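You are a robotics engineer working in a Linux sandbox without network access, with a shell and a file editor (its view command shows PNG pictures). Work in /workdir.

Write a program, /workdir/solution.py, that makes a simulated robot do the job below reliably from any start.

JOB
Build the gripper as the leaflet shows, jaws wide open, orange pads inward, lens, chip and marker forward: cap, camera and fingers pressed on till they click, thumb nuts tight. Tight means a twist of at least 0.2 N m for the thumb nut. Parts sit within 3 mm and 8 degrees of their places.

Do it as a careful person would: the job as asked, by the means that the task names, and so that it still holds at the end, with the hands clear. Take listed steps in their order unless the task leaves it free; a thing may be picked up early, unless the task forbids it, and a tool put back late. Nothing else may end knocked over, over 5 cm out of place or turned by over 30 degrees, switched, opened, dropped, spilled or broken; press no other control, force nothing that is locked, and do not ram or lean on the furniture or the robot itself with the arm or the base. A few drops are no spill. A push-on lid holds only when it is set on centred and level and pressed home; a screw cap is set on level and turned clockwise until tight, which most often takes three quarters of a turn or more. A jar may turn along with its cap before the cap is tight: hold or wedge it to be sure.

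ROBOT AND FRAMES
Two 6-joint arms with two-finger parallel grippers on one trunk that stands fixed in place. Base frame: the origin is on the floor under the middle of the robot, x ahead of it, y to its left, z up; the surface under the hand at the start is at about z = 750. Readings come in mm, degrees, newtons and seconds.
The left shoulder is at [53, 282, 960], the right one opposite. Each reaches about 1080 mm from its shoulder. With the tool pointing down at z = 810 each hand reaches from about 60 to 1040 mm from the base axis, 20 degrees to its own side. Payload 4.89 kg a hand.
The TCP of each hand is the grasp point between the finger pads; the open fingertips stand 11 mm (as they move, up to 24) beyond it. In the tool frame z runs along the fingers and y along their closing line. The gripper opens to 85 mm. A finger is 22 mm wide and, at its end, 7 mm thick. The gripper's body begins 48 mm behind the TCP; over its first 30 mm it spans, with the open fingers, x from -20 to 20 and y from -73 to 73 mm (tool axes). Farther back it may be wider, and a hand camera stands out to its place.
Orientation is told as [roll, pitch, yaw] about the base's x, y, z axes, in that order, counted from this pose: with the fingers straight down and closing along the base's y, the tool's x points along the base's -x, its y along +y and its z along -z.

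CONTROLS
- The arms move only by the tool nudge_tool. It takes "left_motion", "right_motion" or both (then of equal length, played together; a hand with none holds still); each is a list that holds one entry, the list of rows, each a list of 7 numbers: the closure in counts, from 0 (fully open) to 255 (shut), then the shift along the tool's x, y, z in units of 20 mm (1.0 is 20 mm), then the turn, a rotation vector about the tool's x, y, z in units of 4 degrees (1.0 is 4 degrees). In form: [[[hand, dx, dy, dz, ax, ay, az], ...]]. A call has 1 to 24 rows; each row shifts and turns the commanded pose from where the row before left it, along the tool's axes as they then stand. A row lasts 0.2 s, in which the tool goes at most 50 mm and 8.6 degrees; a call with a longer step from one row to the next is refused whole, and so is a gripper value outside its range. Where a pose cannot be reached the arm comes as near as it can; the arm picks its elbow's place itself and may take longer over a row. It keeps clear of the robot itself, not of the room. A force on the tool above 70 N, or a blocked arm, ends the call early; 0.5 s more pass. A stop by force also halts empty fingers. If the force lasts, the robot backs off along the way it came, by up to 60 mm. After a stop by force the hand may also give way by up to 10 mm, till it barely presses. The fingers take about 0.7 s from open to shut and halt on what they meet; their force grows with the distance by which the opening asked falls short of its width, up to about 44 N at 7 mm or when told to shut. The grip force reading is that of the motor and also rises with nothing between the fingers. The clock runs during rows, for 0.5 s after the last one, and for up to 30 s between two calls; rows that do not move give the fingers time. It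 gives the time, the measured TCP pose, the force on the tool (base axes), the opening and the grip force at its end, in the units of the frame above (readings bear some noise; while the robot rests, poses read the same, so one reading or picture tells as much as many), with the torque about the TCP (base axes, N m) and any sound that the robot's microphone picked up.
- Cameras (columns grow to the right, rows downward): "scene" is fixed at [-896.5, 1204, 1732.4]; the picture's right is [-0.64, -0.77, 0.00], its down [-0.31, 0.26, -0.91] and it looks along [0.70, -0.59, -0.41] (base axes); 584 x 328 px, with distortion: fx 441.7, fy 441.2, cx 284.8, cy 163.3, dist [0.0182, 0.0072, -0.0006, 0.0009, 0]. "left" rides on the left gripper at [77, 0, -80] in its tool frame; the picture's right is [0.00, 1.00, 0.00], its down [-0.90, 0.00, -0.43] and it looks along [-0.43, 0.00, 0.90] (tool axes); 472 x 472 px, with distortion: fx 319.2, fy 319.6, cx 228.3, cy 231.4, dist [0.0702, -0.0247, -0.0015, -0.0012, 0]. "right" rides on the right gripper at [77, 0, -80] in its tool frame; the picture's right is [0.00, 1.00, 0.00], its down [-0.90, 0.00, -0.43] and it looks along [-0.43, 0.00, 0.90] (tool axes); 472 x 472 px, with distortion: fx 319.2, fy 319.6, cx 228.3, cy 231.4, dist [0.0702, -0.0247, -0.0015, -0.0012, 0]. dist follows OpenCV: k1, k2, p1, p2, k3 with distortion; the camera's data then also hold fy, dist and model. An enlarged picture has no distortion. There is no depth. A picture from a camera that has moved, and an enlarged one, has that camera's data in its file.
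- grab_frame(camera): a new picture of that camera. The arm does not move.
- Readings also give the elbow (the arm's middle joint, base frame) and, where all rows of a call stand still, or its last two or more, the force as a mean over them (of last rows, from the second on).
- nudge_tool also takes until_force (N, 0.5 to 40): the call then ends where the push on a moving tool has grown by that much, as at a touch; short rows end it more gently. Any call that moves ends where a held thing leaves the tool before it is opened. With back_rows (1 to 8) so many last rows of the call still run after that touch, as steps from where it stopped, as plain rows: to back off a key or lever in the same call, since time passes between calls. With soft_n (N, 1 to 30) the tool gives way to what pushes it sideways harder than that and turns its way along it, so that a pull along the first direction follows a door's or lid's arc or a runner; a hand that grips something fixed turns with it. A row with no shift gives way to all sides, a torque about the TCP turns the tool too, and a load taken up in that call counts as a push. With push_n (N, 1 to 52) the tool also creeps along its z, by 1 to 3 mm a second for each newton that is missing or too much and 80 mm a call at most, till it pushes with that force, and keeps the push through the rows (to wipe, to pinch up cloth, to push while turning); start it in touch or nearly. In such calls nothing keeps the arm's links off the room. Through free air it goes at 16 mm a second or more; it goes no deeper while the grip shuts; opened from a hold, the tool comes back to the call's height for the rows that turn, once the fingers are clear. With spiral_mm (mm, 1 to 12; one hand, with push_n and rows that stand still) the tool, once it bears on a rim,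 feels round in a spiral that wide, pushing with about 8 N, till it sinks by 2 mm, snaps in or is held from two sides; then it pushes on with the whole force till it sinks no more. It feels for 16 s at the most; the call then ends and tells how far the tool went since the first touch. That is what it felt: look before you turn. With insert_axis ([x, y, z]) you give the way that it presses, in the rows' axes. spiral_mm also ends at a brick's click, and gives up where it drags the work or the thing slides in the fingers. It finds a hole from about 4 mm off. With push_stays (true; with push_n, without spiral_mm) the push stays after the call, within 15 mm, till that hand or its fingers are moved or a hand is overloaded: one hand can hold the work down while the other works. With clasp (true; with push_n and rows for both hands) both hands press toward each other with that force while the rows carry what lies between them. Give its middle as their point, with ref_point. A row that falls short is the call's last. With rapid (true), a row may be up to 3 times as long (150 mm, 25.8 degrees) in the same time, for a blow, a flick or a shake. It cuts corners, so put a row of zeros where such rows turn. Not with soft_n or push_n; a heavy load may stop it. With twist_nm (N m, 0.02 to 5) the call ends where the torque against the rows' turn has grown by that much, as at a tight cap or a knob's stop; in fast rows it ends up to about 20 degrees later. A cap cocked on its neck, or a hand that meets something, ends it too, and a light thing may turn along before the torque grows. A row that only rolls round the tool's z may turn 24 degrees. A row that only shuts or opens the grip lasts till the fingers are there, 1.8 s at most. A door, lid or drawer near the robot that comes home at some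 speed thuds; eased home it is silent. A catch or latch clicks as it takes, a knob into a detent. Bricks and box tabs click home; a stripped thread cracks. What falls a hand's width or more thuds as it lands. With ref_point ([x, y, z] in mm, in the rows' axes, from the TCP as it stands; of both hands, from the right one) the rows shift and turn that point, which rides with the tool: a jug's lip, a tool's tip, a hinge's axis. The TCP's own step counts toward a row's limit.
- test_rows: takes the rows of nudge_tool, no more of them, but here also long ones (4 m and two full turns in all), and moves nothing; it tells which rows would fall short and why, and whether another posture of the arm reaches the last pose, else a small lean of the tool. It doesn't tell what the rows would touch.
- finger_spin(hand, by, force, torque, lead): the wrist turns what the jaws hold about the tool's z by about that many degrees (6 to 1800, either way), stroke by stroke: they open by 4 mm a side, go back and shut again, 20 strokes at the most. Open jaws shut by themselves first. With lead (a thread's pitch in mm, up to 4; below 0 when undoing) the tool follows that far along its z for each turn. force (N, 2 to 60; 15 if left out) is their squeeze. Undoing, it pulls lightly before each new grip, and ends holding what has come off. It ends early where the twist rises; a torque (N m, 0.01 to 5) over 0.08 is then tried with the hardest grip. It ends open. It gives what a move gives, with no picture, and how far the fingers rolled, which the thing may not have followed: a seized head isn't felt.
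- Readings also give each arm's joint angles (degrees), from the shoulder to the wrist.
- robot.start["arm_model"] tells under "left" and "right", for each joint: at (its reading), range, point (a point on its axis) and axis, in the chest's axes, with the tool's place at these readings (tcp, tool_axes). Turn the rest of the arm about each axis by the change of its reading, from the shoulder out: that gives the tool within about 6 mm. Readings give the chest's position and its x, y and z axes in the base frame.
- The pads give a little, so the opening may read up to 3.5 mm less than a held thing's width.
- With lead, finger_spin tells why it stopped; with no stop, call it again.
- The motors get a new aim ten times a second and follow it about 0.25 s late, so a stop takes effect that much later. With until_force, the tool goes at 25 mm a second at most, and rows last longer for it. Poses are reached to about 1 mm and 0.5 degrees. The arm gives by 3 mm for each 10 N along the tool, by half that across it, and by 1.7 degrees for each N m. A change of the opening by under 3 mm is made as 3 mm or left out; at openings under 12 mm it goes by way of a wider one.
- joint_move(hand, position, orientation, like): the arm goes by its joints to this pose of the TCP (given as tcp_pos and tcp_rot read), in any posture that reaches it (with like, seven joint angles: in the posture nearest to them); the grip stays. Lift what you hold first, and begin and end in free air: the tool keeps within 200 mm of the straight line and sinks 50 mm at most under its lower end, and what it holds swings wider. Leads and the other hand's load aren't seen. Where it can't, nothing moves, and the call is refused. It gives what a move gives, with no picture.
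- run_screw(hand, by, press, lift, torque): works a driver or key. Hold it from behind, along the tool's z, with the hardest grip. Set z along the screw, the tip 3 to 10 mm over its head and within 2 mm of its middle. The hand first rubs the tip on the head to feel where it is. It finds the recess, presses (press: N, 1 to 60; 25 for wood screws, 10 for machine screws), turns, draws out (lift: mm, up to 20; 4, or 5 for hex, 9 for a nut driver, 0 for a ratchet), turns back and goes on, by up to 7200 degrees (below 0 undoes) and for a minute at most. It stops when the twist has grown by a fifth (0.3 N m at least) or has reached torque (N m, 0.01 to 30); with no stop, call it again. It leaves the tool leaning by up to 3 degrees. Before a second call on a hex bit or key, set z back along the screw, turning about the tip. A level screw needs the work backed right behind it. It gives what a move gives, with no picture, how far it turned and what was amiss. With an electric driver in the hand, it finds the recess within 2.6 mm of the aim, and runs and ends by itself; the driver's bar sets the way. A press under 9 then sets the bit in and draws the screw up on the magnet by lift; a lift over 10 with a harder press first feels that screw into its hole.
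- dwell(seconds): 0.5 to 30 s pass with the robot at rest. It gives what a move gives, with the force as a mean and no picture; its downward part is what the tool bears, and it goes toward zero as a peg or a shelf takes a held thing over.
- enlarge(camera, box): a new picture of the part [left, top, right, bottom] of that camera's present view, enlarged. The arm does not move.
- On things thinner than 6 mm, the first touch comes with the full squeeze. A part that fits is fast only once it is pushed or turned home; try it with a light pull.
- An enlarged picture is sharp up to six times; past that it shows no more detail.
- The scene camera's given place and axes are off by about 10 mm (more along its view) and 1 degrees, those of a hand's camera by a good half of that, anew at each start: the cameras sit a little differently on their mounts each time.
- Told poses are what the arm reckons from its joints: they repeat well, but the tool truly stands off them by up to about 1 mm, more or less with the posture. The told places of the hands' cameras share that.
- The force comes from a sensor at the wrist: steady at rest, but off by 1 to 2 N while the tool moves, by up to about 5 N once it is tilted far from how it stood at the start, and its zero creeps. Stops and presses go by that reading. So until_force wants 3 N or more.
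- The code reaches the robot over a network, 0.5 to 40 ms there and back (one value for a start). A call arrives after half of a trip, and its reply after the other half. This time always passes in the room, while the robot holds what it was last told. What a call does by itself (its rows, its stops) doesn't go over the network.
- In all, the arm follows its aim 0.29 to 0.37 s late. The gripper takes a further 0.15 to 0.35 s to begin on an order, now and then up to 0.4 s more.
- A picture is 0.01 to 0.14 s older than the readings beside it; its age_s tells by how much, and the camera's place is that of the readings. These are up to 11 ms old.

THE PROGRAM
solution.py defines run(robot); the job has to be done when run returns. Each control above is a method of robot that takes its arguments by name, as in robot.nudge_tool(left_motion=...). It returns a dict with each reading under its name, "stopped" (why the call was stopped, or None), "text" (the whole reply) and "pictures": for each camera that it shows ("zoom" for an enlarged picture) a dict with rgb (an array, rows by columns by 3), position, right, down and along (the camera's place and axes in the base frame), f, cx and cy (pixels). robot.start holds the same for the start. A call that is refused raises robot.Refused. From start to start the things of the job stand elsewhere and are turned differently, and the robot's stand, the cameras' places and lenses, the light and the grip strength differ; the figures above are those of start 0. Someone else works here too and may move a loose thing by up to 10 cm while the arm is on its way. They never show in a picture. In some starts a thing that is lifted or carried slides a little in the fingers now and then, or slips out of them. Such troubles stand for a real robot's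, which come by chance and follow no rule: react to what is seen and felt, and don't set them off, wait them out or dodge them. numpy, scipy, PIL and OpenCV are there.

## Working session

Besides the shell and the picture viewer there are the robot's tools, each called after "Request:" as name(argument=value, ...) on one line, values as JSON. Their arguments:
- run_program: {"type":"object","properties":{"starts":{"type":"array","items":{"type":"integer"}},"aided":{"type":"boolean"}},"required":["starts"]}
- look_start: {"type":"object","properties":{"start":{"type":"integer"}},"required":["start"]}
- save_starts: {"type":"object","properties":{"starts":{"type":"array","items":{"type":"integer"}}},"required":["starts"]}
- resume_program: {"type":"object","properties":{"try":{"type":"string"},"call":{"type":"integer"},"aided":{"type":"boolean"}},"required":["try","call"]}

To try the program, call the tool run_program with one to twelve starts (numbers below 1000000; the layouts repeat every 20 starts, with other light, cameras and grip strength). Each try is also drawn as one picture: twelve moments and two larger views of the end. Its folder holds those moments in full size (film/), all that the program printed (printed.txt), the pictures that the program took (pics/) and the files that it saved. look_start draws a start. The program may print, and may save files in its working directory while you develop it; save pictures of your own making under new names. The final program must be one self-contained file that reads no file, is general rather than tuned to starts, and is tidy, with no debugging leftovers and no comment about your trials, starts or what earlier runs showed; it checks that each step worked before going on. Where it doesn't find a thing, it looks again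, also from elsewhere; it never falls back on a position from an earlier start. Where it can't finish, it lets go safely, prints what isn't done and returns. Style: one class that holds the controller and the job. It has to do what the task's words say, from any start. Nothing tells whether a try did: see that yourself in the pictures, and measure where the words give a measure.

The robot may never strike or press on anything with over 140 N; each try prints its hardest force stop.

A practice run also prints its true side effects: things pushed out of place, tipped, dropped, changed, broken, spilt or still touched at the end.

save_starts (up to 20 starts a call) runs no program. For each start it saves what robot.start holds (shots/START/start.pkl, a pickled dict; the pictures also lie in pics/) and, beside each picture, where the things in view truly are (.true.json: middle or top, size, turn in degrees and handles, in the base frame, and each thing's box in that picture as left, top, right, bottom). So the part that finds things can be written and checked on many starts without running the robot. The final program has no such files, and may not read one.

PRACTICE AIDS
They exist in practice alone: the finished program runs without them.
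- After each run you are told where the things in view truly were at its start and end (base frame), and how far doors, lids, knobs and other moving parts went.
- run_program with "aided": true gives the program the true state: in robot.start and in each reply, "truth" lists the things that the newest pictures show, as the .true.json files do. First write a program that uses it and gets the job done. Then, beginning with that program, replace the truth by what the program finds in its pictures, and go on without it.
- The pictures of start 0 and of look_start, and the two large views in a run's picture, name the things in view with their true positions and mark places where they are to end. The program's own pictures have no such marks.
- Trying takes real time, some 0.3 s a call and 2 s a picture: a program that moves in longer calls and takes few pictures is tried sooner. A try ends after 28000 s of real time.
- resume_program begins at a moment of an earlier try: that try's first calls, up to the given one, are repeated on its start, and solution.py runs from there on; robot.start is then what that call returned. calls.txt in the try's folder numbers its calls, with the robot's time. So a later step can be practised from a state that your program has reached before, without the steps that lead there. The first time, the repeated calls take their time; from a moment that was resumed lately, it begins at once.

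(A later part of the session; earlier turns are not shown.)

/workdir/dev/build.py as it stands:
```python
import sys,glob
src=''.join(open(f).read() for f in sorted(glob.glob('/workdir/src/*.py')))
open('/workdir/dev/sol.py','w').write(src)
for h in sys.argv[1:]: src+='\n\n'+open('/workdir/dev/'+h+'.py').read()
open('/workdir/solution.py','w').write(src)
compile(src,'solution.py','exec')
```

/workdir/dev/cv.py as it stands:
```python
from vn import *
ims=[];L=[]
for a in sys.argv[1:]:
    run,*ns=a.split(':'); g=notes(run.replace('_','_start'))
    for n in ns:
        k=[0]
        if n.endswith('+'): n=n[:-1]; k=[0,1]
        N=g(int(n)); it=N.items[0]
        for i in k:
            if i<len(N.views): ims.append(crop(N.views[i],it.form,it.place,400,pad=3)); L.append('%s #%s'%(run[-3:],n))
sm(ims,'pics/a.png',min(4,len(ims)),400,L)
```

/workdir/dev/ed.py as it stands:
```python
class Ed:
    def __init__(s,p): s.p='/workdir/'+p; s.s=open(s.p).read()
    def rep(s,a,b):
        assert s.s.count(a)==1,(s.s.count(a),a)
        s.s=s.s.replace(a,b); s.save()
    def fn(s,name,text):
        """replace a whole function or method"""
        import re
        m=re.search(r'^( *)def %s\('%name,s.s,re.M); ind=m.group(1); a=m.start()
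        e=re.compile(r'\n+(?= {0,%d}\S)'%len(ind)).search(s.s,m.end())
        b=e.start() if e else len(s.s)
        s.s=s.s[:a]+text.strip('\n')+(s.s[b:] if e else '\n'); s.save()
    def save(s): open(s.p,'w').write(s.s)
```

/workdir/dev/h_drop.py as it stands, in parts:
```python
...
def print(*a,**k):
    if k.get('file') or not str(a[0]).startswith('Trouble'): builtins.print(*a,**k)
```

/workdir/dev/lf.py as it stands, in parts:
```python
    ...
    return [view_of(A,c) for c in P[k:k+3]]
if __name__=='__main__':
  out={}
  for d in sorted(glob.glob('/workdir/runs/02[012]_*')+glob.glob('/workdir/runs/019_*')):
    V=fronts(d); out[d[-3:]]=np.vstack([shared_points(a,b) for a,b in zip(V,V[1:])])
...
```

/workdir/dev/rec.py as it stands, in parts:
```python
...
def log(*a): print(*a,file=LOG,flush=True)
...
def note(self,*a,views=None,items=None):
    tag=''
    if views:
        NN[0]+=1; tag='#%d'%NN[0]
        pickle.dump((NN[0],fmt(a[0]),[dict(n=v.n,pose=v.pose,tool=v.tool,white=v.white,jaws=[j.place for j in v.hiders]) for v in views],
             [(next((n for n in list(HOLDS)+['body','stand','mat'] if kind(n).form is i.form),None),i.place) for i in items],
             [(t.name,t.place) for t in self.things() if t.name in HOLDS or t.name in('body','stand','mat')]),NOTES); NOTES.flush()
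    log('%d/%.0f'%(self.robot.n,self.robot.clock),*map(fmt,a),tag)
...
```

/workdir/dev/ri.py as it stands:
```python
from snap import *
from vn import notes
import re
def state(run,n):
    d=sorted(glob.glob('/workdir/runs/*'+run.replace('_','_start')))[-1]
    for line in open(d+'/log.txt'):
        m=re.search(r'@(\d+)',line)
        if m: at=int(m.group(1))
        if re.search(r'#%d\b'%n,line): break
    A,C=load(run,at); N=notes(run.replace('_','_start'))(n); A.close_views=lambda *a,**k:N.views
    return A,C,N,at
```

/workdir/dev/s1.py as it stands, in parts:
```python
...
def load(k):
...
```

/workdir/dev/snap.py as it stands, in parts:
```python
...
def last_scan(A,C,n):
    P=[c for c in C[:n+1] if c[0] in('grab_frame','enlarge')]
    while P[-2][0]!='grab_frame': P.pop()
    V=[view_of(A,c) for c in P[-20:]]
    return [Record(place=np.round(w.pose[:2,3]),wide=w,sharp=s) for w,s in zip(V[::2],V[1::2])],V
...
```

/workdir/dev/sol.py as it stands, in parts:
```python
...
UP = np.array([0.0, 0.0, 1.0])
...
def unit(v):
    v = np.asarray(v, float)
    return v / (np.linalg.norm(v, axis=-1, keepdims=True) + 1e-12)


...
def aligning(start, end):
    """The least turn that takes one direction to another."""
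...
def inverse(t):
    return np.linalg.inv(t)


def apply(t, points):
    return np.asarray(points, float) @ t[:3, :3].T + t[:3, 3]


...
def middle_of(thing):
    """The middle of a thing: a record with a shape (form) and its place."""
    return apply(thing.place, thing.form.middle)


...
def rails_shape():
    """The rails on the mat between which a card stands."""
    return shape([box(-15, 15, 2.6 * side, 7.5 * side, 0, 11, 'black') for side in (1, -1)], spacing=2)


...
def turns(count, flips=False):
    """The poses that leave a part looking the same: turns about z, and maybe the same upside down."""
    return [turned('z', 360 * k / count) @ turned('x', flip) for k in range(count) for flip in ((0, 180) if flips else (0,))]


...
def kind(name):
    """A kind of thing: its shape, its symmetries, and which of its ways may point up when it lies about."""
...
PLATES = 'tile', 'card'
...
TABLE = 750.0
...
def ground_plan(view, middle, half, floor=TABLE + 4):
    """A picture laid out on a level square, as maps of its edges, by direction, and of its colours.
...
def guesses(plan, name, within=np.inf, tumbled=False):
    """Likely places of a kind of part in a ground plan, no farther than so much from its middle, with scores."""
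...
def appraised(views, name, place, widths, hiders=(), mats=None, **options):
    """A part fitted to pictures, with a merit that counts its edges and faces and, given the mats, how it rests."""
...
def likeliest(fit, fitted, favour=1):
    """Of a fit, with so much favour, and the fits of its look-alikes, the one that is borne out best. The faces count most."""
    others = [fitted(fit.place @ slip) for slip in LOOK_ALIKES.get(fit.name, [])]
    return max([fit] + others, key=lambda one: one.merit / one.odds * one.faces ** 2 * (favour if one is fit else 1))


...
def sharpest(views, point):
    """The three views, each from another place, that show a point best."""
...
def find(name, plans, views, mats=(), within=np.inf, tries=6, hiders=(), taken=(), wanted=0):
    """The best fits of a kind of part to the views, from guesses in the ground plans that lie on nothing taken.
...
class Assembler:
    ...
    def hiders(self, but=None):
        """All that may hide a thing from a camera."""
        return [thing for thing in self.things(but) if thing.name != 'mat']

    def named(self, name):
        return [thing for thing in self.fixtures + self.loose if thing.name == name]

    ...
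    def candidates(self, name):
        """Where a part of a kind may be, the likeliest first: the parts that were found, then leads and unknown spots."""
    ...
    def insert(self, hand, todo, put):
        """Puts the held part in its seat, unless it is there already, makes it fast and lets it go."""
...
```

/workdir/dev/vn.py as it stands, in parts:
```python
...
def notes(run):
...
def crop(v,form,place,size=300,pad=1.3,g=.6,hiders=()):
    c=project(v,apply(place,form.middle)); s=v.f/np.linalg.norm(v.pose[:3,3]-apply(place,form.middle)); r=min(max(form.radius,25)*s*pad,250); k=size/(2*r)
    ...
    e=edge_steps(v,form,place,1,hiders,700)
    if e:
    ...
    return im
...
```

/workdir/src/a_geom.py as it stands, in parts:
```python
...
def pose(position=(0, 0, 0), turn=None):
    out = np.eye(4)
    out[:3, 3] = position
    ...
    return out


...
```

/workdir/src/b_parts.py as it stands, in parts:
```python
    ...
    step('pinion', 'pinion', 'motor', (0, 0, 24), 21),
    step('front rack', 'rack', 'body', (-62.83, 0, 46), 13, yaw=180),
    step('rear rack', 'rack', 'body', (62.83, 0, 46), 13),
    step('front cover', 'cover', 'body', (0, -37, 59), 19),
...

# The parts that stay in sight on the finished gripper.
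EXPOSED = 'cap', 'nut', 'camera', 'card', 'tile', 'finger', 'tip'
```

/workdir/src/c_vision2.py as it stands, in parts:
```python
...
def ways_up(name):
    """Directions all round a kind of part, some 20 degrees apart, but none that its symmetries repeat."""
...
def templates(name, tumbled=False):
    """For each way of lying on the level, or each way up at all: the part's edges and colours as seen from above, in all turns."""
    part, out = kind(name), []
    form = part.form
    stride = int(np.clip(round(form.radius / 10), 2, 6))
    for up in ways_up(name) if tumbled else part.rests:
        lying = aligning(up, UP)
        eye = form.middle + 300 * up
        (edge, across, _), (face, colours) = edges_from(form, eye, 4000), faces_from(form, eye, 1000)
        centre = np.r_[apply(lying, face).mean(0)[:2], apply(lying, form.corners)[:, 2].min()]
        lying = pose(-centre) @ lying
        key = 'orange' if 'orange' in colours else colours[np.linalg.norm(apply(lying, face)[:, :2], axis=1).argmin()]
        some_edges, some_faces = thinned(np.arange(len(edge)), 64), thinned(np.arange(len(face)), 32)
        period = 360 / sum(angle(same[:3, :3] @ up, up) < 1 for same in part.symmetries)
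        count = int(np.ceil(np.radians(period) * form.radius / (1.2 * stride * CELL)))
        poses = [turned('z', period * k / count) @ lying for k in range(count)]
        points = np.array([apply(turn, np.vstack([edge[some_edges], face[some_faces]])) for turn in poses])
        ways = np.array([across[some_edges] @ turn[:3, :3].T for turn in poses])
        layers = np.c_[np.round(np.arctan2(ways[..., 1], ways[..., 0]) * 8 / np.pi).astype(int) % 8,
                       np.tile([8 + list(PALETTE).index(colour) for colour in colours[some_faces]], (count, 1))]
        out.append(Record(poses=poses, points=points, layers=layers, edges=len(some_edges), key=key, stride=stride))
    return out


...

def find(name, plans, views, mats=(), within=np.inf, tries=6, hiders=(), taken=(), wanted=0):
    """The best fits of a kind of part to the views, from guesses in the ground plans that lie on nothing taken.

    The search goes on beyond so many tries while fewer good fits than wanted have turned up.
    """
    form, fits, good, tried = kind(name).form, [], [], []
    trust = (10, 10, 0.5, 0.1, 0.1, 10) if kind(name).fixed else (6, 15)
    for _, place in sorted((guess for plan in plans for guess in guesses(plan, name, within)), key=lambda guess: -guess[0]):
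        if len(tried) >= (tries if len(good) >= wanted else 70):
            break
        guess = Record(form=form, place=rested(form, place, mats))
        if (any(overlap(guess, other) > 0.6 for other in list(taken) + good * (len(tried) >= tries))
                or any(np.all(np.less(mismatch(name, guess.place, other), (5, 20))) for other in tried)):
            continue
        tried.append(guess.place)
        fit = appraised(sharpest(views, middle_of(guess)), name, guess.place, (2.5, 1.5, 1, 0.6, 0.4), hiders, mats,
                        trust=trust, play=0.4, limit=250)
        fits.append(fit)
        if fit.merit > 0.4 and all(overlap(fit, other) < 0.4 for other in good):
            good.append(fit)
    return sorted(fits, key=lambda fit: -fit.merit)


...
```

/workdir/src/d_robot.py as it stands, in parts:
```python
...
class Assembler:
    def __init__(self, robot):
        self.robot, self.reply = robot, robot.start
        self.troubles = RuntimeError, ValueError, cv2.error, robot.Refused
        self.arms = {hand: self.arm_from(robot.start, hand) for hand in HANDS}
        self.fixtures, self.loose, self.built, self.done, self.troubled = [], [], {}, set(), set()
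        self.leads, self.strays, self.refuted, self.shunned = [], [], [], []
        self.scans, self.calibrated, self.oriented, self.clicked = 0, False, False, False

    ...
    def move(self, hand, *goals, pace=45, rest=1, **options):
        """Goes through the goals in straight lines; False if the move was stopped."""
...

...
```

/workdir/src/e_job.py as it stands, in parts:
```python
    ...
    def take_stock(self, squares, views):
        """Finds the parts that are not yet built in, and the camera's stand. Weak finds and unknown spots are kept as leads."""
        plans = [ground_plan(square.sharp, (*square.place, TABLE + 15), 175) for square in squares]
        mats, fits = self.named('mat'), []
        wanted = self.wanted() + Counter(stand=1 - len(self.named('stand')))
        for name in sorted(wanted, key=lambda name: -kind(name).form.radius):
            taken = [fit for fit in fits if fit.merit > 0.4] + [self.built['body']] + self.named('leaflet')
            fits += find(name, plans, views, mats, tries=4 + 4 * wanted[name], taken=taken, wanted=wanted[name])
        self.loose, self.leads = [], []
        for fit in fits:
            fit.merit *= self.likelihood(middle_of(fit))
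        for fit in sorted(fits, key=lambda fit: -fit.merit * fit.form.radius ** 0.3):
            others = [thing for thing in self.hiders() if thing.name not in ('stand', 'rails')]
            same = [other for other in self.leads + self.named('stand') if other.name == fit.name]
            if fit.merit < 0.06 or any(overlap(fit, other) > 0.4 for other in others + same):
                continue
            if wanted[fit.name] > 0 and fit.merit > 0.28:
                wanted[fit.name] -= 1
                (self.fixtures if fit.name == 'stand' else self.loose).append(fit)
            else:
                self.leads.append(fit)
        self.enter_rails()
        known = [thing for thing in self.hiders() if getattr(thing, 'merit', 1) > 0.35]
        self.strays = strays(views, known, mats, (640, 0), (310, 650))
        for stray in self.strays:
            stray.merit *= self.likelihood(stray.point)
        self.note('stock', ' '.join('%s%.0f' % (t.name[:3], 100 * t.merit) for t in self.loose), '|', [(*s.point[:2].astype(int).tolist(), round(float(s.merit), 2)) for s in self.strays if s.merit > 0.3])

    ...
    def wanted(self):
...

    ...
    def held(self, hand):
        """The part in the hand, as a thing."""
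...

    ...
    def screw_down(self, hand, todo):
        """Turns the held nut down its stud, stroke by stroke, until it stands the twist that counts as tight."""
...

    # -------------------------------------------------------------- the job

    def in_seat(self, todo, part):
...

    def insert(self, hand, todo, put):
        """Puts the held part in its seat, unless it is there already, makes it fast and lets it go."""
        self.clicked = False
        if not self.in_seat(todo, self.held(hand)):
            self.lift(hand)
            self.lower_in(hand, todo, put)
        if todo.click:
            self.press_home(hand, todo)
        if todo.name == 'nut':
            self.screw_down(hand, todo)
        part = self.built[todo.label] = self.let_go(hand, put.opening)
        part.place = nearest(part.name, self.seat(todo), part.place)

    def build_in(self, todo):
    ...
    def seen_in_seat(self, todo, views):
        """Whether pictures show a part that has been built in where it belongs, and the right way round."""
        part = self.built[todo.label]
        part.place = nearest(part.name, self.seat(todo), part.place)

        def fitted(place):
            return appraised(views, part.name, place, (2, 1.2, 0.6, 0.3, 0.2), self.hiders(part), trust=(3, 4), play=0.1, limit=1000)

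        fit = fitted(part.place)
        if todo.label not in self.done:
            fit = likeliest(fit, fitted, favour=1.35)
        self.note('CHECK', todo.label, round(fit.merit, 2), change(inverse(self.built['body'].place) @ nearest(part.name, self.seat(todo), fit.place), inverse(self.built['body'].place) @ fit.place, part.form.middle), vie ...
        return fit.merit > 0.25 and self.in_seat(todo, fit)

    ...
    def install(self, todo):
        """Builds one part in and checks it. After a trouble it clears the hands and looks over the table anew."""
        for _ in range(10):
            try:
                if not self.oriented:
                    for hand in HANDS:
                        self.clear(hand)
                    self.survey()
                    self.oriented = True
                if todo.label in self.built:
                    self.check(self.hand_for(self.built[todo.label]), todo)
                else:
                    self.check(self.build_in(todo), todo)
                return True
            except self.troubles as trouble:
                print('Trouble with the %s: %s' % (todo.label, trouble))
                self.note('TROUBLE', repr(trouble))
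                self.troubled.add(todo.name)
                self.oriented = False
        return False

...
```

```bash
cd /workdir && python3 dev/cv.py 022_313:102+ ; cat > /tmp/t.py <<'EOF'
import sys; sys.path.insert(0,'/workdir/dev')
from ri import *
A,C,N,at=state('022_313',102)
L=A.candidates('tile')
for l in L: print('%.2f'%l.merit,middle_of(l).round(),l.place[2,:3].round(2))
print([(t.name,middle_of(t).round().tolist()) for t in A.fixtures])
T=notes('022_start313')(105).items[0]
H=A.hiders(); mats=A.named('mat')
print('true', appraised(N.views,'tile',T.place,(1,.5,.3),H,mats,trust=(3,5)).merit)
S,V=last_scan(A,C,673)
f=appraised(sharpest(V,middle_of(T)),'tile',T.place,(1.5,1,.6,.4),(),mats,trust=(3,5),play=.4,limit=250); print('scan',f.merit,f.faces)
p=middle_of(L[3]); plan=ground_plan(N.views[0],p,79)
for w in 25,80:
  for s,p in guesses(plan,'tile',w)[:5]: print(w,'%.2f'%s,apply(p,T.form.middle).round(),p[2,:3].round(2))
EOF
python3 /tmp/t.py | cut -c1-300
```

```text
0.17 [ 386. -196.  777.] [0. 0. 1.]
0.15 [ 563. -111.  777.] [0. 0. 1.]
0.13 [ 803. -320.  777.] [0. 0. 1.]
0.13 [ 564. -376.  785.] [0. 0. 1.]
0.13 [794. 140. 777.] [0. 0. 1.]
0.12 [ 346. -227.  777.] [0. 0. 1.]
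[('leaflet', [937.0, 41.0, 866.0]), ('stand', [683.0, -228.0, 765.0]), ('rails', [624.0, -358.0, 764.0]), ('rails', [684.0, -358.0, 763.0]), ('mat', [603.0, 298.0, 754.0]), ('mat', [595.0, -288.0, 753.0])]
true 0.6042459342561662
scan 0.4799928481051423 0.7784934129271158
80 0.59 [ 607. -367.  781.] [-0.  0.  1.]
80 0.58 [ 609. -357.  781.] [-0.  0.  1.]
80 0.57 [ 609. -358.  781.] [-0.  0.  1.]
80 0.55 [ 609. -364.  781.] [-0.  0.  1.]
80 0.39 [ 606. -370.  781.] [-0.  0.  1.]
```

```bash
cd /workdir && cat > dev/pt.py <<'EOF'
from ri import *
import os
def scans(d):
    L=open(d+'/log.txt').read().split('\n'); out=[]
    for i,l in enumerate(L):
        if '===== driver card' in l: break
        if ' stock ' in l and i>3:
            m=re.search(r'@(\d+)',L[i+1])
            if m: out.append(int(m[1]))
    return out
if __name__=='__main__':
  res=[]
  for d in sorted(glob.glob('/workdir/runs/02[12]_*')+glob.glob('/workdir/runs/019_*'))[int(sys.argv[1])::2]:
    run=os.path.basename(d).replace('_start','_')
    for n in scans(d)[:2]:
        A,C=load(run,n); S,V=last_scan(A,C,n); mats=A.named('mat')
        plans=[ground_plan(s.sharp,(*s.place,TABLE+15),175) for s in S if s.place[1]<100]
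        t0=time.time(); r=[]
        for name in PLATES:
            F=find(name,plans,V,mats,tries=8,taken=[A.built['body']],wanted=1); r.append(F[0].merit if F else 0)
        res.append('%s@%d %.2f %.2f (%.0fs)'%(run[-3:],n,*r,time.time()-t0))
  print(' | '.join(res))
EOF
python3 dev/pt.py 0 > /tmp/p0.txt 2>&1 & python3 dev/pt.py 1 > /tmp/p1.txt 2>&1; wait; cat /tmp/p0.txt /tmp/p1.txt; for d in runs/019_* runs/02[12]_*; do grep -m1 stock $d/log.txt | sed 's/|.*//' | awk '{t="--";c="--"; for(i=1;i<=NF;i++){if($i~/^til/)t=substr($i,4); if($i~/^car/)c=substr($i,4)}; printf "%s/%s(%d) ",t,c,NF-2}'; done
```

```text
242@651 0.43 0.38 (2s) | 253@337 0.37 0.43 (3s) | 300@316 0.27 0.40 (3s) | 304@287 0.25 0.18 (3s) | 306@201 0.33 0.41 (3s) | 306@251 0.48 0.52 (2s) | 302@559 0.34 0.28 (3s) | 302@639 0.22 0.36 (2s) | 310@283 0.40 0.41 (2s) | 312@313 0.32 0.28 (3s) | 312@613 0.64 0.37 (2s)
301@254 0.44 0.41 (2s) | 309@221 0.45 0.39 (2s) | 313@118 0.35 0.44 (3s) | 313@251 0.44 0.43 (2s)
30/38(18) 53/65(18) --/34(17) --/37(16) 62/32(17) 55/34(18) 47/49(18) 35/48(18) 34/38(18) 49/36(18) --/--(16) 52/38(18) 31/60(18) 55/37(18) 34/40(17) 36/53(18) --/32(16) --/34(17) 29/41(17) --/36(17) --/--(16) 60/40(18) 34/46(18) --/37(16) 
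```

```bash
cd /workdir && cat > /tmp/e.py <<'EOF'
import sys; sys.path.insert(0,'dev')
from ed import Ed
c=Ed('src/c_vision2.py')
c.rep('''    """For each way of lying on the level, or each way up at all: the part's edges and colours as seen from above, in all turns."""
''','''    """For each way of lying on the level, or each way up at all: the part's edges and colours as seen from above, in all turns.

    A standing plate shows little from straight above, so it is also seen from a little in front and behind.
    """
''')
c.rep('''    for up in ways_up(name) if tumbled else part.rests:
        lying = aligning(up, UP)
        eye = form.middle + 300 * up
''','''    sights = [(up, up) for up in (ways_up(name) if tumbled else part.rests)]
    for up, sight in sights + [(UP, unit((0, side, 3))) for side in (1, -1) if name in PLATES]:
        lying = aligning(up, UP)
        eye = form.middle + 300 * sight
''')
EOF
python3 /tmp/e.py; python3 dev/build.py rec h_steps; python3 dev/pt.py 0 > /tmp/p0.txt 2>&1 & python3 dev/pt.py 1 > /tmp/p1.txt 2>&1; wait; cat /tmp/p0.txt /tmp/p1.txt
```

```text
242@651 0.43 0.38 (2s) | 253@337 0.37 0.43 (4s) | 300@316 0.27 0.40 (4s) | 304@287 0.25 0.18 (3s) | 306@201 0.33 0.41 (3s) | 306@251 0.48 0.52 (3s) | 302@559 0.34 0.25 (4s) | 302@639 0.22 0.37 (3s) | 310@283 0.40 0.41 (2s) | 312@313 0.32 0.28 (4s) | 312@613 0.62 0.37 (3s)
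301@254 0.44 0.41 (2s) | 309@221 0.45 0.39 (3s) | 313@118 0.35 0.44 (4s) | 313@251 0.44 0.43 (2s)
```

```bash
cd /workdir && cat > /tmp/t.py <<'EOF'
import sys; sys.path.insert(0,'/workdir/dev')
from pt import *
from vn import crop
ims=[]
for run,n in ('021_304',287),('022_302',639),('021_300',316):
    A,C=load(run,n); S,V=last_scan(A,C,n); mats=A.named('mat')
    plans=[ground_plan(s.sharp,(*s.place,TABLE+15),175) for s in S if s.place[1]<100]
    for name in PLATES:
        f=find(name,plans,V,mats,tries=8,taken=[A.built['body']],wanted=1)[0]
        W=sharpest(V,middle_of(f)); rails=[Record(name='rails',form=rails_shape(),place=f.place)]
        g=appraised(W,name,f.place,(1,.6,.4),rails,mats,trust=(6,15),play=.4,limit=250)
        h=likeliest(f,lambda p:appraised(W,name,p,(2.5,1.5,1,.6,.4),(),mats,trust=(6,15),play=.4,limit=250))
        print(run,name,'%.2f faces %.2f | with rails %.2f %.2f | likeliest %.2f'%(f.merit,f.faces,g.merit,g.faces,h.merit),middle_of(f).round(),f.place[2,:3].round(2),f.place[:2,1].round(1))
        if run!='021_300': ims+=[crop(v,f.form,f.place,260,pad=1.5) for v in W]
sm(ims,'pics/a.png',6,260,['']*len(ims))
EOF
python3 /tmp/t.py
```

```text
021_304 tile 0.25 faces 0.40 | with rails 0.30 0.48 | likeliest 0.25 [ 729. -461.  787.] [ 0.02 -0.02  1.  ] [ 1. -0.]
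021_304 card 0.18 faces 0.54 | with rails 0.17 0.54 | likeliest 0.18 [ 786. -460.  789.] [-0.01  0.01  1.  ] [1.  0.1]
022_302 tile 0.22 faces 0.33 | with rails 0.24 0.35 | likeliest 0.22 [ 679. -410.  786.] [ 0.   -0.01  1.  ] [ 1. -0.]
022_302 card 0.37 faces 0.61 | with rails 0.39 0.64 | likeliest 0.37 [ 738. -408.  785.] [ 0.01 -0.    1.  ] [ 1. -0.]
021_300 tile 0.27 faces 0.36 | with rails 0.62 0.79 | likeliest 0.27 [ 679. -461.  786.] [ 0.01 -0.03  1.  ] [1. 0.]
021_300 card 0.40 faces 0.68 | with rails 0.43 0.72 | likeliest 0.40 [ 738. -461.  786.] [-0.01 -0.01  1.  ] [ 1. -0.]
```

View /workdir/pics/a.png

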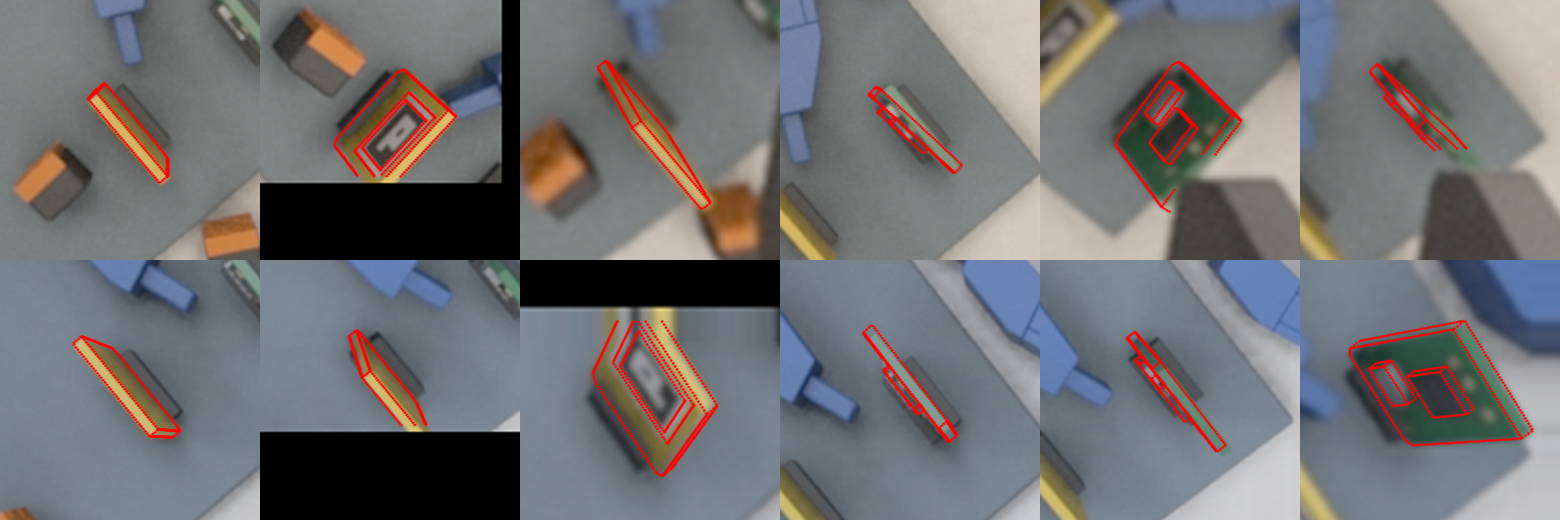

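```bash
cd /workdir && grep -n "def faces_from" -A14 src/a_geom.py; cat > /tmp/t.py <<'EOF'
import sys; sys.path.insert(0,'/workdir/dev')
from pt import *
A,C=load('022_313',754); S,V=last_scan(A,C,673); mats=A.named('mat')
plans=[ground_plan(s.sharp,(*s.place,TABLE+15),175) for s in S]
for name in PLATES:
    print([(round(f.merit,2),middle_of(f).round().tolist()) for f in find(name,plans,V,mats,tries=8,taken=[A.built['body']],wanted=1)[:4]])
EOF
python3 /tmp/t.py
```

```text
249:def faces_from(form, eye, limit):
250-    """The face points that the eye sees, and their colours."""
251-    faces = form.faces
252-    index = thinned(np.flatnonzero(dot(unit(eye - faces.point), faces.normal) > 0.3), limit)
253-    index = index[~hides(form, faces.point[index] + 0.1 * faces.normal[index], eye)]
254-    return faces.point[index], faces.colour[index]
255-
256-
[(np.float64(0.27), [625.0, -358.0, 783.0]), (np.float64(0.16), [826.0, 92.0, 775.0]), (np.float64(0.12), [740.0, -295.0, 759.0]), (np.float64(0.12), [623.0, -375.0, 785.0])]
[(np.float64(0.4), [683.0, -359.0, 785.0]), (np.float64(0.24), [686.0, -359.0, 785.0]), (np.float64(0.2), [824.0, 75.0, 782.0]), (np.float64(0.19), [819.0, 69.0, 777.0])]
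```

```bash
cd /workdir && cat > /tmp/e.py <<'EOF'
import sys; sys.path.insert(0,'dev')
from ed import Ed
c=Ed('src/c_vision2.py')
c.rep('''def find(name, plans,''','''def borne_out(name, views, place, hiders, mats):
    """A rough place of a kind of part, fitted to the views that show it best."""
    trust = (10, 10, 0.5, 0.1, 0.1, 10) if kind(name).fixed else (6, 15)
    return appraised(sharpest(views, apply(place, kind(name).form.middle)), name, place, (2.5, 1.5, 1, 0.6, 0.4), hiders, mats,
                     trust=trust, play=0.4, limit=250)


def find(name, plans,''')
c.rep('''    trust = (10, 10, 0.5, 0.1, 0.1, 10) if kind(name).fixed else (6, 15)
    for _, place''','''    for _, place''')
c.rep('''        fit = appraised(sharpest(views, middle_of(guess)), name, guess.place, (2.5, 1.5, 1, 0.6, 0.4), hiders, mats,
                        trust=trust, play=0.4, limit=250)
''','''        fit = borne_out(name, views, guess.place, hiders, mats)
''')
e=Ed('src/e_job.py')
e.rep('''        self.loose, self.leads = [], []
        for fit in fits:''','''        fits += [borne_out(part.name, views, part.place, (), mats) for part in self.loose]
        self.loose, self.leads = [], []
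        for fit in fits:''')
e.rep("if wanted[fit.name] > 0 and fit.merit > 0.28:","if wanted[fit.name] > 0 and fit.merit > (0.17 if fit.name in PLATES else 0.28):")
EOF
python3 /tmp/e.py; python3 dev/build.py rec h_steps; cat > /tmp/t.py <<'EOF'
import sys; sys.path.insert(0,'/workdir/dev')
from pt import *
for run,n,m in ('022_313',754,673),('021_304',287,287),('022_310',283,283),('021_300',316,316):
    A,C=load(run,n); S,V=last_scan(A,C,m); t0=time.time(); A.take_stock(S,V); print('%.0fs'%(time.time()-t0))
EOF
python3 /tmp/t.py | cut -c1-160
```

```text
stock fin61 fin54 tip56 tip54 til27 | [(386, -196, 0.33), (562, -111, 0.3)]
9s
stock cov68 cam57 cap85 cov52 fin56 nut70 nut69 fin49 tip44 tip32 til25 car18 | [(721, -532, 0.42), (586, -320, 0.31), (772, 120, 0.31), (779, 254, 0.33)]
15s
stock cov73 cov63 fin63 cap85 fin59 cam56 tip60 nut64 nut55 tip49 car41 til40 | [(841, -231, 0.34), (590, -92, 0.31)]
13s
stock cov70 cam66 fin64 fin58 til56 cap70 tip59 nut57 car40 tip34 nut33 | [(699, -529, 0.41), (538, -324, 0.32), (519, 67, 0.49)]
19s
```

```bash
cd /workdir && cat > dev/jw.py <<'EOF'
from vn import *
import os,re
for d in sorted(r for p in sys.argv[1:] for r in glob.glob('/workdir/runs/%s_*'%p)):
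    out={}
    with open(d+'/notes.pkl','rb') as f:
        while True:
            try: n,what,V,items,things=pickle.load(f)
            except Exception: break
            out[n]=(what,items,things)
    row=[];label=''
    for l in open(d+'/log.txt'):
        if l.startswith('====='): label=' '.join(l[6:].split()[:2])
        m=re.search(r'(CHECK \w+ (rack|finger)|  carrier) .*#(\d+)',l)
        if m:
            what,items,things=out[int(m[3])]; nm,p=items[0]
            if nm not in('rack','finger'): continue
            B=[q for a,q in things if a=='body'][0]; x=apply(inverse(B),p[:3,3])[0]
            row.append((label,'C' if m[1][0]=='C' else 'c',nm[0]+('L' if x<0 else 'R'),abs(x)-63))
    keep=[r for i,r in enumerate(row) if r[1]=='C' or i+1==len(row) or row[i+1][0]!=r[0] or 'tip' in r[0] and row[i-1][0]!=r[0]]
    print(d[-3:],' '.join('%s%+.1f'%(r[2],r[3]) for r in keep))
EOF
python3 dev/jw.py 019 021 022
```

```text
242 rL+0.1 rR-0.3 fL-0.2 fR-0.5 fL-0.0 fL-0.5 fR-0.3 fL-0.2 fR-0.1
243 rL-0.9 rR+0.1 fL-0.0 fR-0.7 fL-0.3 fL-0.5 fR-0.6 fL-0.6 fR-1.0
247 rL+0.1 rR-0.5 fL+0.8 fR-0.2 fL+0.7 fL+0.7 fR-0.3 fL+0.5 fR-0.6
250 rL-0.0 rR-0.0 fL+0.9 fR+0.3 fL+0.1 fL-0.8 fR+0.4 fL-0.5 fR+1.2
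253 rL+0.3 rR-0.6 fL+0.6 fR-0.1 fL+0.5 fL+0.4 fR-0.1 fL+0.4 fR-0.3
255 rL-0.3 rR-0.4 fL+0.2 fR-0.5 fL+0.0 fL+0.7 fR-0.4 fL+0.2 fR-0.3
257 rL-0.3 rR+0.3 fL-0.5 fR+0.4 fL-0.6 fL-0.5 fR+0.4 fL-0.6 fR+0.3
258 rL-0.8 rR-0.7 fL-1.2
300 rL-0.5 rR+0.1 fL-0.4 fR-0.9 fL-0.3 fL+0.4 fR-1.0 fL+0.5 fR-0.8
301 rL+0.2 rR-0.4 fL+0.3 fR+0.1 fL+0.6 fL-1.3 fR+0.0 fL-1.0 fR+0.2
304 rL-0.1 rR-0.8 fL-0.4 fR-1.4 fL-1.0 fL-0.5 fR-1.1 fL-0.9 fR-0.4
305 rL-0.2 rR-0.3 fL-0.2 fR-0.7 fL-0.1 fL-0.2 fR-0.7 fL+0.0 fR-0.8
306 rL-0.5 rR+0.2 fL-0.7 fR+0.1 fL-0.9 fL+1.0 fR-0.2 fL+1.6 fR-1.0 fL+1.1
308 rL-0.7 rR-0.7 fL-0.7 fR-1.3 fL-0.8 fL-1.4 fR-1.0 fL-0.3 fR-2.1 fR-2.2
316 rL-0.4 rR+0.1 fL+0.5 fR+0.4 fL+0.4 fL+0.8 fR+0.5 fL+0.6 fR-0.3
318 rL-1.0 rR-0.0 fL-0.2 fR+0.2 fL+0.2 fL-0.0 fR+0.5 fL+0.0 fR+0.1
302 rL+0.3 rR-0.3
309 rL+0.5 rR-0.0 fL+0.5 fR-0.1 fL+0.5 fL+0.3 fR+0.2 fL-0.4 fR+0.1
310 rL+0.3 rR+0.1 fL+1.2 fR-1.3 fL+0.4 fL+0.5 fR-1.0 fL+0.6 fR-0.3
311 rL-0.4 rR+0.3 fL-0.4 fR-0.0 fL-0.2 fL-0.5 fR+0.4 fL-0.8 fR-2.1 fR-2.2
312 rL+0.4 rR-0.6 fL+0.4 fR-0.2 fL+0.4 fL-0.7 fR-0.5 fL-0.7 fR-0.2
313 rL+0.4 rR-0.8 fL+0.5 fR-0.0 fL+0.6 fL+0.5 fR-0.1 fL+0.3 fR+0.8
314 rL-0.1 rR+0.1 fL-0.6 fR+0.5 fL-0.4 fL-1.1 fR+0.3 fL-1.2 fR+0.3
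319 rL-0.6 rR-0.2 fL-0.9 fR-0.5 fL-0.8 fL-2.6 fR-0.2 fL-2.1 fR+1.0
```

```bash
cd /workdir && cat > /tmp/e.py <<'EOF'
import sys; sys.path.insert(0,'dev')
from ed import Ed
b=Ed('src/b_parts.py')
b.rep("(-62.83, 0, 46)","(-63, 0, 46)"); b.rep("(62.83, 0, 46)","(63, 0, 46)")
b.rep("# The parts that stay in sight","# How far each fingertip stands from the body's middle when the jaws are wide open.\nWIDE_OPEN = 55\n\n# The parts that stay in sight")
e=Ed('src/e_job.py')
e.rep('''    # -------------------------------------------------------------- the job
''','''    def short_of_open(self, tip):
        """How much farther out a fingertip on its finger would stand with the jaws wide open."""
        return WIDE_OPEN - abs(apply(inverse(self.built['body'].place), tip.place[:3, 3])[0])

    def draw_open(self, hand):
        """Draws a jaw wide open by the fingertip that the hand has just put on it."""
        tip = self.held(hand)
        self.move(hand, pose(tip.place[:3, 0] * (self.short_of_open(tip) + 0.5)) @ self.arms[hand].aim, pace=1, until_force=6)
        self.note('  draw', self.short_of_open(tip), self.short_of_open(self.held(hand)), self.reply['stopped'], self.reply[hand + '_ft_force'])

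    # -------------------------------------------------------------- the job
''')
e.rep('''            self.screw_down(hand, todo)
        part =''','''            self.screw_down(hand, todo)
        if todo.name == 'tip':
            self.draw_open(hand)
        part =''')
e.rep("        return fit.merit > 0.25 and self.in_seat(todo, fit)","        return fit.merit > 0.25 and self.in_seat(todo, fit) and (part.name != 'tip' or self.short_of_open(fit) < 2)")
e.rep('''"""Whether pictures show a part that has been built in where it belongs, and the right way round."""''','''"""Whether pictures show a part that has been built in where it belongs, the right way round, and a fingertip wide open."""''')
e.rep("except self.troubles as trouble:\n                print('Trouble with","except Exception as trouble:\n                print('Trouble with")
e.rep("except self.troubles as trouble:\n            print('Trouble at","except Exception as trouble:\n            print('Trouble at")
e.rep("self.note('TROUBLE', repr(trouble))","self.note('TROUBLE', repr(trouble), '' if isinstance(trouble, RuntimeError) else __import__('traceback').format_exc())")
d=Ed('src/d_robot.py')
d.rep("        self.troubles = RuntimeError, ValueError, cv2.error, robot.Refused\n","")
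EOF
python3 /tmp/e.py; grep -n "troubles" src/*.py | cut -c1-120; cat src/a_geom.py
```

```text
src/e_job.py:282:        """How awkward a pose is for the arm, counting the troubles that were met there."""
src/e_job.py:283:        troubles = sum(np.linalg.norm((tool - other)[:3, 3]) < 12 and np.sum(tool[:3, :3] * other[:3, :
src/e_job.py:285:        return (tilt_of(tool) / 40) ** 2 + (roll / 150) ** 2 + (max(0, 60 - spare) / 15) ** 2 + 2 * tro
"""Builds the rack-and-pinion gripper of the leaflet with two arms.

Every part has a small solid model. The hand cameras find the parts by fitting the
models' edges and colours to their pictures, and the same models serve to choose
grasps, to keep the hands clear of the room and to check each finished step.
Lengths are in mm and angles in degrees; poses are 4 x 4 matrices.
"""
from collections import Counter
from functools import lru_cache
from itertools import combinations, product
from types import SimpleNamespace as Record

import cv2
import numpy as np
from scipy.optimize import least_squares
from scipy.spatial import ConvexHull, cKDTree
from scipy.spatial.transform import Rotation

UP = np.array([0.0, 0.0, 1.0])


# ------------------------------------------------------------------ poses

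def pose(position=(0, 0, 0), turn=None):
    out = np.eye(4)
    out[:3, 3] = position
    if turn is not None:
        out[:3, :3] = turn
    return out


def unit(v):
    v = np.asarray(v, float)
    return v / (np.linalg.norm(v, axis=-1, keepdims=True) + 1e-12)


def dot(a, b):
    return np.sum(a * b, axis=-1)


def turned(axis, degrees):
    """The pose that turns about an axis: 'x', 'y', 'z' or a vector."""
    x, y, z = np.eye(3)['xyz'.index(axis)] if isinstance(axis, str) else unit(axis)
    cross, angle = np.array([[0, -z, y], [z, 0, -x], [-y, x, 0]]), np.radians(degrees)
    return pose(turn=np.eye(3) + np.sin(angle) * cross + (1 - np.cos(angle)) * cross @ cross)


def aligning(start, end):
    """The least turn that takes one direction to another."""
    start, end = unit(start), unit(end)
    axis = np.cross(start, end)
    if np.linalg.norm(axis) < 1e-6:
        axis = np.cross(start, np.roll(start, 1) + [0.0, 0.0, 1e-9])
    return turned(axis, angle(start, end))


def angle(a, b):
    return np.degrees(np.arccos(np.clip(dot(unit(a), unit(b)), -1, 1)))


def inverse(t):
    return np.linalg.inv(t)


def apply(t, points):
    return np.asarray(points, float) @ t[:3, :3].T + t[:3, 3]


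def rotvec(t):
    return Rotation.from_matrix(t[:3, :3]).as_rotvec()


def nudged(t, step, about=None):
    """A pose after a shift and a turn (radians) in the outer axes, about a point."""
    about = t[:3, 3] if about is None else about
    turn = turned(step[3:], np.degrees(np.linalg.norm(step[3:])))
    return pose(about + step[:3]) @ turn @ pose(-about) @ t


def change(start, end, point=(0, 0, 0)):
    """The step of nudged() from one pose to another, for a point that rides with them."""
    return np.r_[apply(end, point) - apply(start, point), rotvec(end @ inverse(start))]


def gap(start, end, point=(0, 0, 0)):
    """How far two poses lie apart, in mm and in degrees."""
    step = change(start, end, point)
    return np.linalg.norm(step[:3]), np.degrees(np.linalg.norm(step[3:]))


def lifted(t, height):
    return pose(UP * height) @ t


# ------------------------------------------------------------------ shapes

def solid(corners, colour=None, bevel=0.0):
    """A convex piece of a shape."""
    corners = np.asarray(corners, float)
    hull = ConvexHull(corners)
    _, first, face = np.unique(np.round(hull.equations, 5) + 0.0, axis=0, return_index=True, return_inverse=True)
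    normals = hull.equations[:, :3]
    edges = [(*corners[np.delete(hull.simplices[i], k)], normals[i], normals[j])
             for i, neighbours in enumerate(hull.neighbors) for k, j in enumerate(neighbours)
             if i < j and face.flat[i] != face.flat[j]]
    return Record(corners=corners, colour=colour, bevel=bevel, planes=hull.equations[first],
                  triangles=corners[hull.simplices], normals=normals, edges=edges)


def prism(outline, z0, z1, colour=None, bevel=0.0, at=np.eye(4)):
    return solid(apply(at, [(x, y, z) for x, y in outline for z in (z0, z1)]), colour, bevel)


def box(x0, x1, y0, y1, z0, z1, colour=None, bevel=0.0, at=np.eye(4)):
    return prism([(x0, y0), (x1, y0), (x1, y1), (x0, y1)], z0, z1, colour, bevel, at)


def ring(radius, sides):
    angles = np.arange(sides) * 2 * np.pi / sides
    return radius * np.c_[np.cos(angles), np.sin(angles)]


def rod(radius, z0, z1, colour=None, bevel=0.0, at=np.eye(4)):
    return prism(ring(radius, 36 if radius > 5 else 20), z0, z1, colour, bevel, at)


def peg(radius, z0, z1, colour, at=np.eye(4)):
    """A rod with a tapered end."""
    levels = (radius, z0), (radius, z1 - 1.3), (radius - 1.1, z1)
    return solid(apply(at, [(*p, z) for r, z in levels for p in ring(r, 20)]), colour)


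def shape(solids, holes=(), spacing=1.0):
    """A rigid thing, made of solids less holes, with points along its edges and on its faces."""
    pieces = list(solids) + list(holes)
    corners = np.vstack([piece.corners for piece in solids])
    middle = (corners.min(0) + corners.max(0)) / 2
    form = Record(pieces=pieces, count=len(solids), planes=np.vstack([piece.planes for piece in pieces]),
                  starts=np.cumsum([0] + [len(piece.planes) for piece in pieces[:-1]]), spacing=spacing,
                  corners=corners, middle=middle, radius=np.linalg.norm(corners - middle, axis=1).max())
    form.edges = edge_points(form)
    form.faces = face_points(form)
    return form


def middle_of(thing):
    """The middle of a thing: a record with a shape (form) and its place."""
    return apply(thing.place, thing.form.middle)


def depths(form, points):
    return np.maximum.reduceat(points @ form.planes[:, :3].T + form.planes[:, 3], form.starts, axis=1)


def distance(form, points):
    """At least how far the points lie outside a shape's solids (negative: inside)."""
    return depths(form, points)[:, :form.count].min(1)


def owner(form, points):
    """The number of the last solid that holds each point, or -1."""
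    inside = np.vstack([depths(form, some) < 0 for some in np.array_split(points, 1 + len(points) // 2000)])
    last = (inside[:, :form.count] * np.arange(1, form.count + 1)).max(1) - 1
    return np.where(inside[:, form.count:].any(1), -1, last)


def edge_points(form):
    """Points on the creases of a shape and on the seams between its colours."""
    rows = []
    for number, piece in enumerate(form.pieces):
        for a, b, n1, n2 in piece.edges:
            count = max(1, round(np.linalg.norm(b - a) / form.spacing))
            rest = np.r_[unit(b - a), n1, n2, piece.bevel, number >= form.count]
            rows.append(np.c_[a + np.outer((np.arange(count) + 0.5) / count, b - a), np.tile(rest, (count, 1))])
    point, tangent, n1, n2, bevel, hole = np.split(np.vstack(rows), [3, 6, 9, 12, 13], axis=1)
    cosine = dot(n1, n2)[:, None]
    off1, off2 = unit(n1 - cosine * n2), unit(n2 - cosine * n1)
    around = np.array([owner(form, point + 0.04 * (i * off1 + j * off2)) for j in (-1, 1) for i in (-1, 1)]).T
    filled = around >= 0
    count = filled.sum(1)
    colours = np.unique([str(piece.colour) for piece in form.pieces], return_inverse=True)[1][around]
    seam = (count == 2) & (np.where(filled, colours, -1).max(1) != np.where(filled, colours, 99).min(1))
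    on_first = filled[:, 0] & filled[:, 2] | filled[:, 1] & filled[:, 3]
    flat = np.where(on_first[:, None], n1, n2) * np.where(filled[:, :1], 1, -1)
    odd = np.where(count == 1, filled.argmax(1), filled.argmin(1))
    sense = np.where(count == 1, 1, -1)
    n1 = np.where(seam[:, None], flat, n1 * (sense * np.where(odd % 2 == 0, 1, -1))[:, None])
    n2 = np.where(seam[:, None], flat, n2 * (sense * np.where(odd < 2, 1, -1))[:, None])
    smooth = (cosine[:, 0] > 0.94) & ~seam
    keep = np.flatnonzero(np.where(smooth, (count == 1) & (hole[:, 0] == 0), (count % 2 == 1) | seam))
    keep = keep[np.sort(np.unique(np.round(point[keep] / (0.3 * form.spacing)), axis=0, return_index=True)[1])]
    return Record(point=point[keep], tangent=tangent[keep], n1=n1[keep], n2=n2[keep], convex=count[keep] == 1,
                  smooth=smooth[keep], bevel=(bevel[:, 0] * ((count == 1) & ~smooth))[keep])


def face_points(form):
    """Points spread over the outside of a shape, with their normals and colours."""
    triangles = np.vstack([piece.triangles for piece in form.pieces[:form.count]])
    normals = np.vstack([piece.normals for piece in form.pieces[:form.count]])
    sides = triangles[:, 1:] - triangles[:, :1]
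    areas = np.cumsum(np.linalg.norm(np.cross(sides[:, 0], sides[:, 1]), axis=1)) / 2
    index = np.arange(int(areas[-1] / (2 * form.spacing) ** 2))
    which = np.searchsorted(areas, (index + 0.5) * areas[-1] / len(index))
    shares = np.outer(index, [0.7548777, 0.5698403]) % 1
    shares = np.where(shares.sum(1, keepdims=True) > 1, 1 - shares, shares)
    point, normal = triangles[which, 0] + np.einsum('nk,nki->ni', shares, sides[which]), normals[which]
    inner = owner(form, point - 0.02 * normal)
    keep = (inner >= 0) & (owner(form, point + 0.02 * normal) < 0)
    colour = np.array([str(piece.colour) for piece in form.pieces])[inner[keep]]
    return Record(point=point[keep], normal=normal[keep], colour=colour)


def hides(form, points, eye):
    """Which of the points a shape hides from the eye, all in its own frame."""
    height = points @ form.planes[:, :3].T + form.planes[:, 3]
    rate = form.planes[:, :3] @ eye + form.planes[:, 3] - height
    crossing = -height / np.where(np.abs(rate) < 1e-9, 1e-9, rate)
    enter = np.maximum.reduceat(np.where(rate <= -1e-9, crossing, 0), form.starts, axis=1).clip(0)
    leave = np.minimum.reduceat(np.where(rate > -1e-9, crossing, 1), form.starts, axis=1).clip(max=1)
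    n = form.count
    hit = leave[:, :n] > enter[:, :n] + 1e-4
    for k in range(n, len(form.pieces)):
        hit &= (enter[:, k, None] > enter[:, :n] + 1e-3) | (leave[:, k, None] < leave[:, :n] - 1e-3)
    return hit.any(1)


def thinned(index, limit):
    return index if len(index) <= limit else index[np.linspace(0, len(index) - 1, limit).astype(int)]


def edges_from(form, eye, limit):
    """The edge points that the eye sees, the way across each, and how much it is rounded off."""
    edges = form.edges
    ray = unit(eye - edges.point)
    face1, face2 = dot(ray, edges.n1), dot(ray, edges.n2)
    outline = edges.convex & (face1 * face2 <= 0)
    index = thinned(np.flatnonzero(outline | (~edges.smooth & (np.minimum(face1, face2) > 0))), limit)
    outward = unit(edges.n1[index] + edges.n2[index])
    seen = ~hides(form, edges.point[index] + 0.1 * outward, eye)
    index, outward = index[seen], outward[seen]
    across = unit(np.cross(edges.tangent[index], ray[index]))
    across *= np.where(dot(across, outward) < 0, -1, 1)[:, None]
    bevel = edges.bevel[index, None]
    axis = edges.point[index] - bevel * outward / dot(outward, edges.n1[index])[:, None]
    points = axis + bevel * np.where(outline[index, None], across, outward)
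    return points, across, np.where(outline[index], 0.05, 0.1 + 0.4 * bevel[:, 0])


def faces_from(form, eye, limit):
    """The face points that the eye sees, and their colours."""
    faces = form.faces
    index = thinned(np.flatnonzero(dot(unit(eye - faces.point), faces.normal) > 0.3), limit)
    index = index[~hides(form, faces.point[index] + 0.1 * faces.normal[index], eye)]
    return faces.point[index], faces.colour[index]
```

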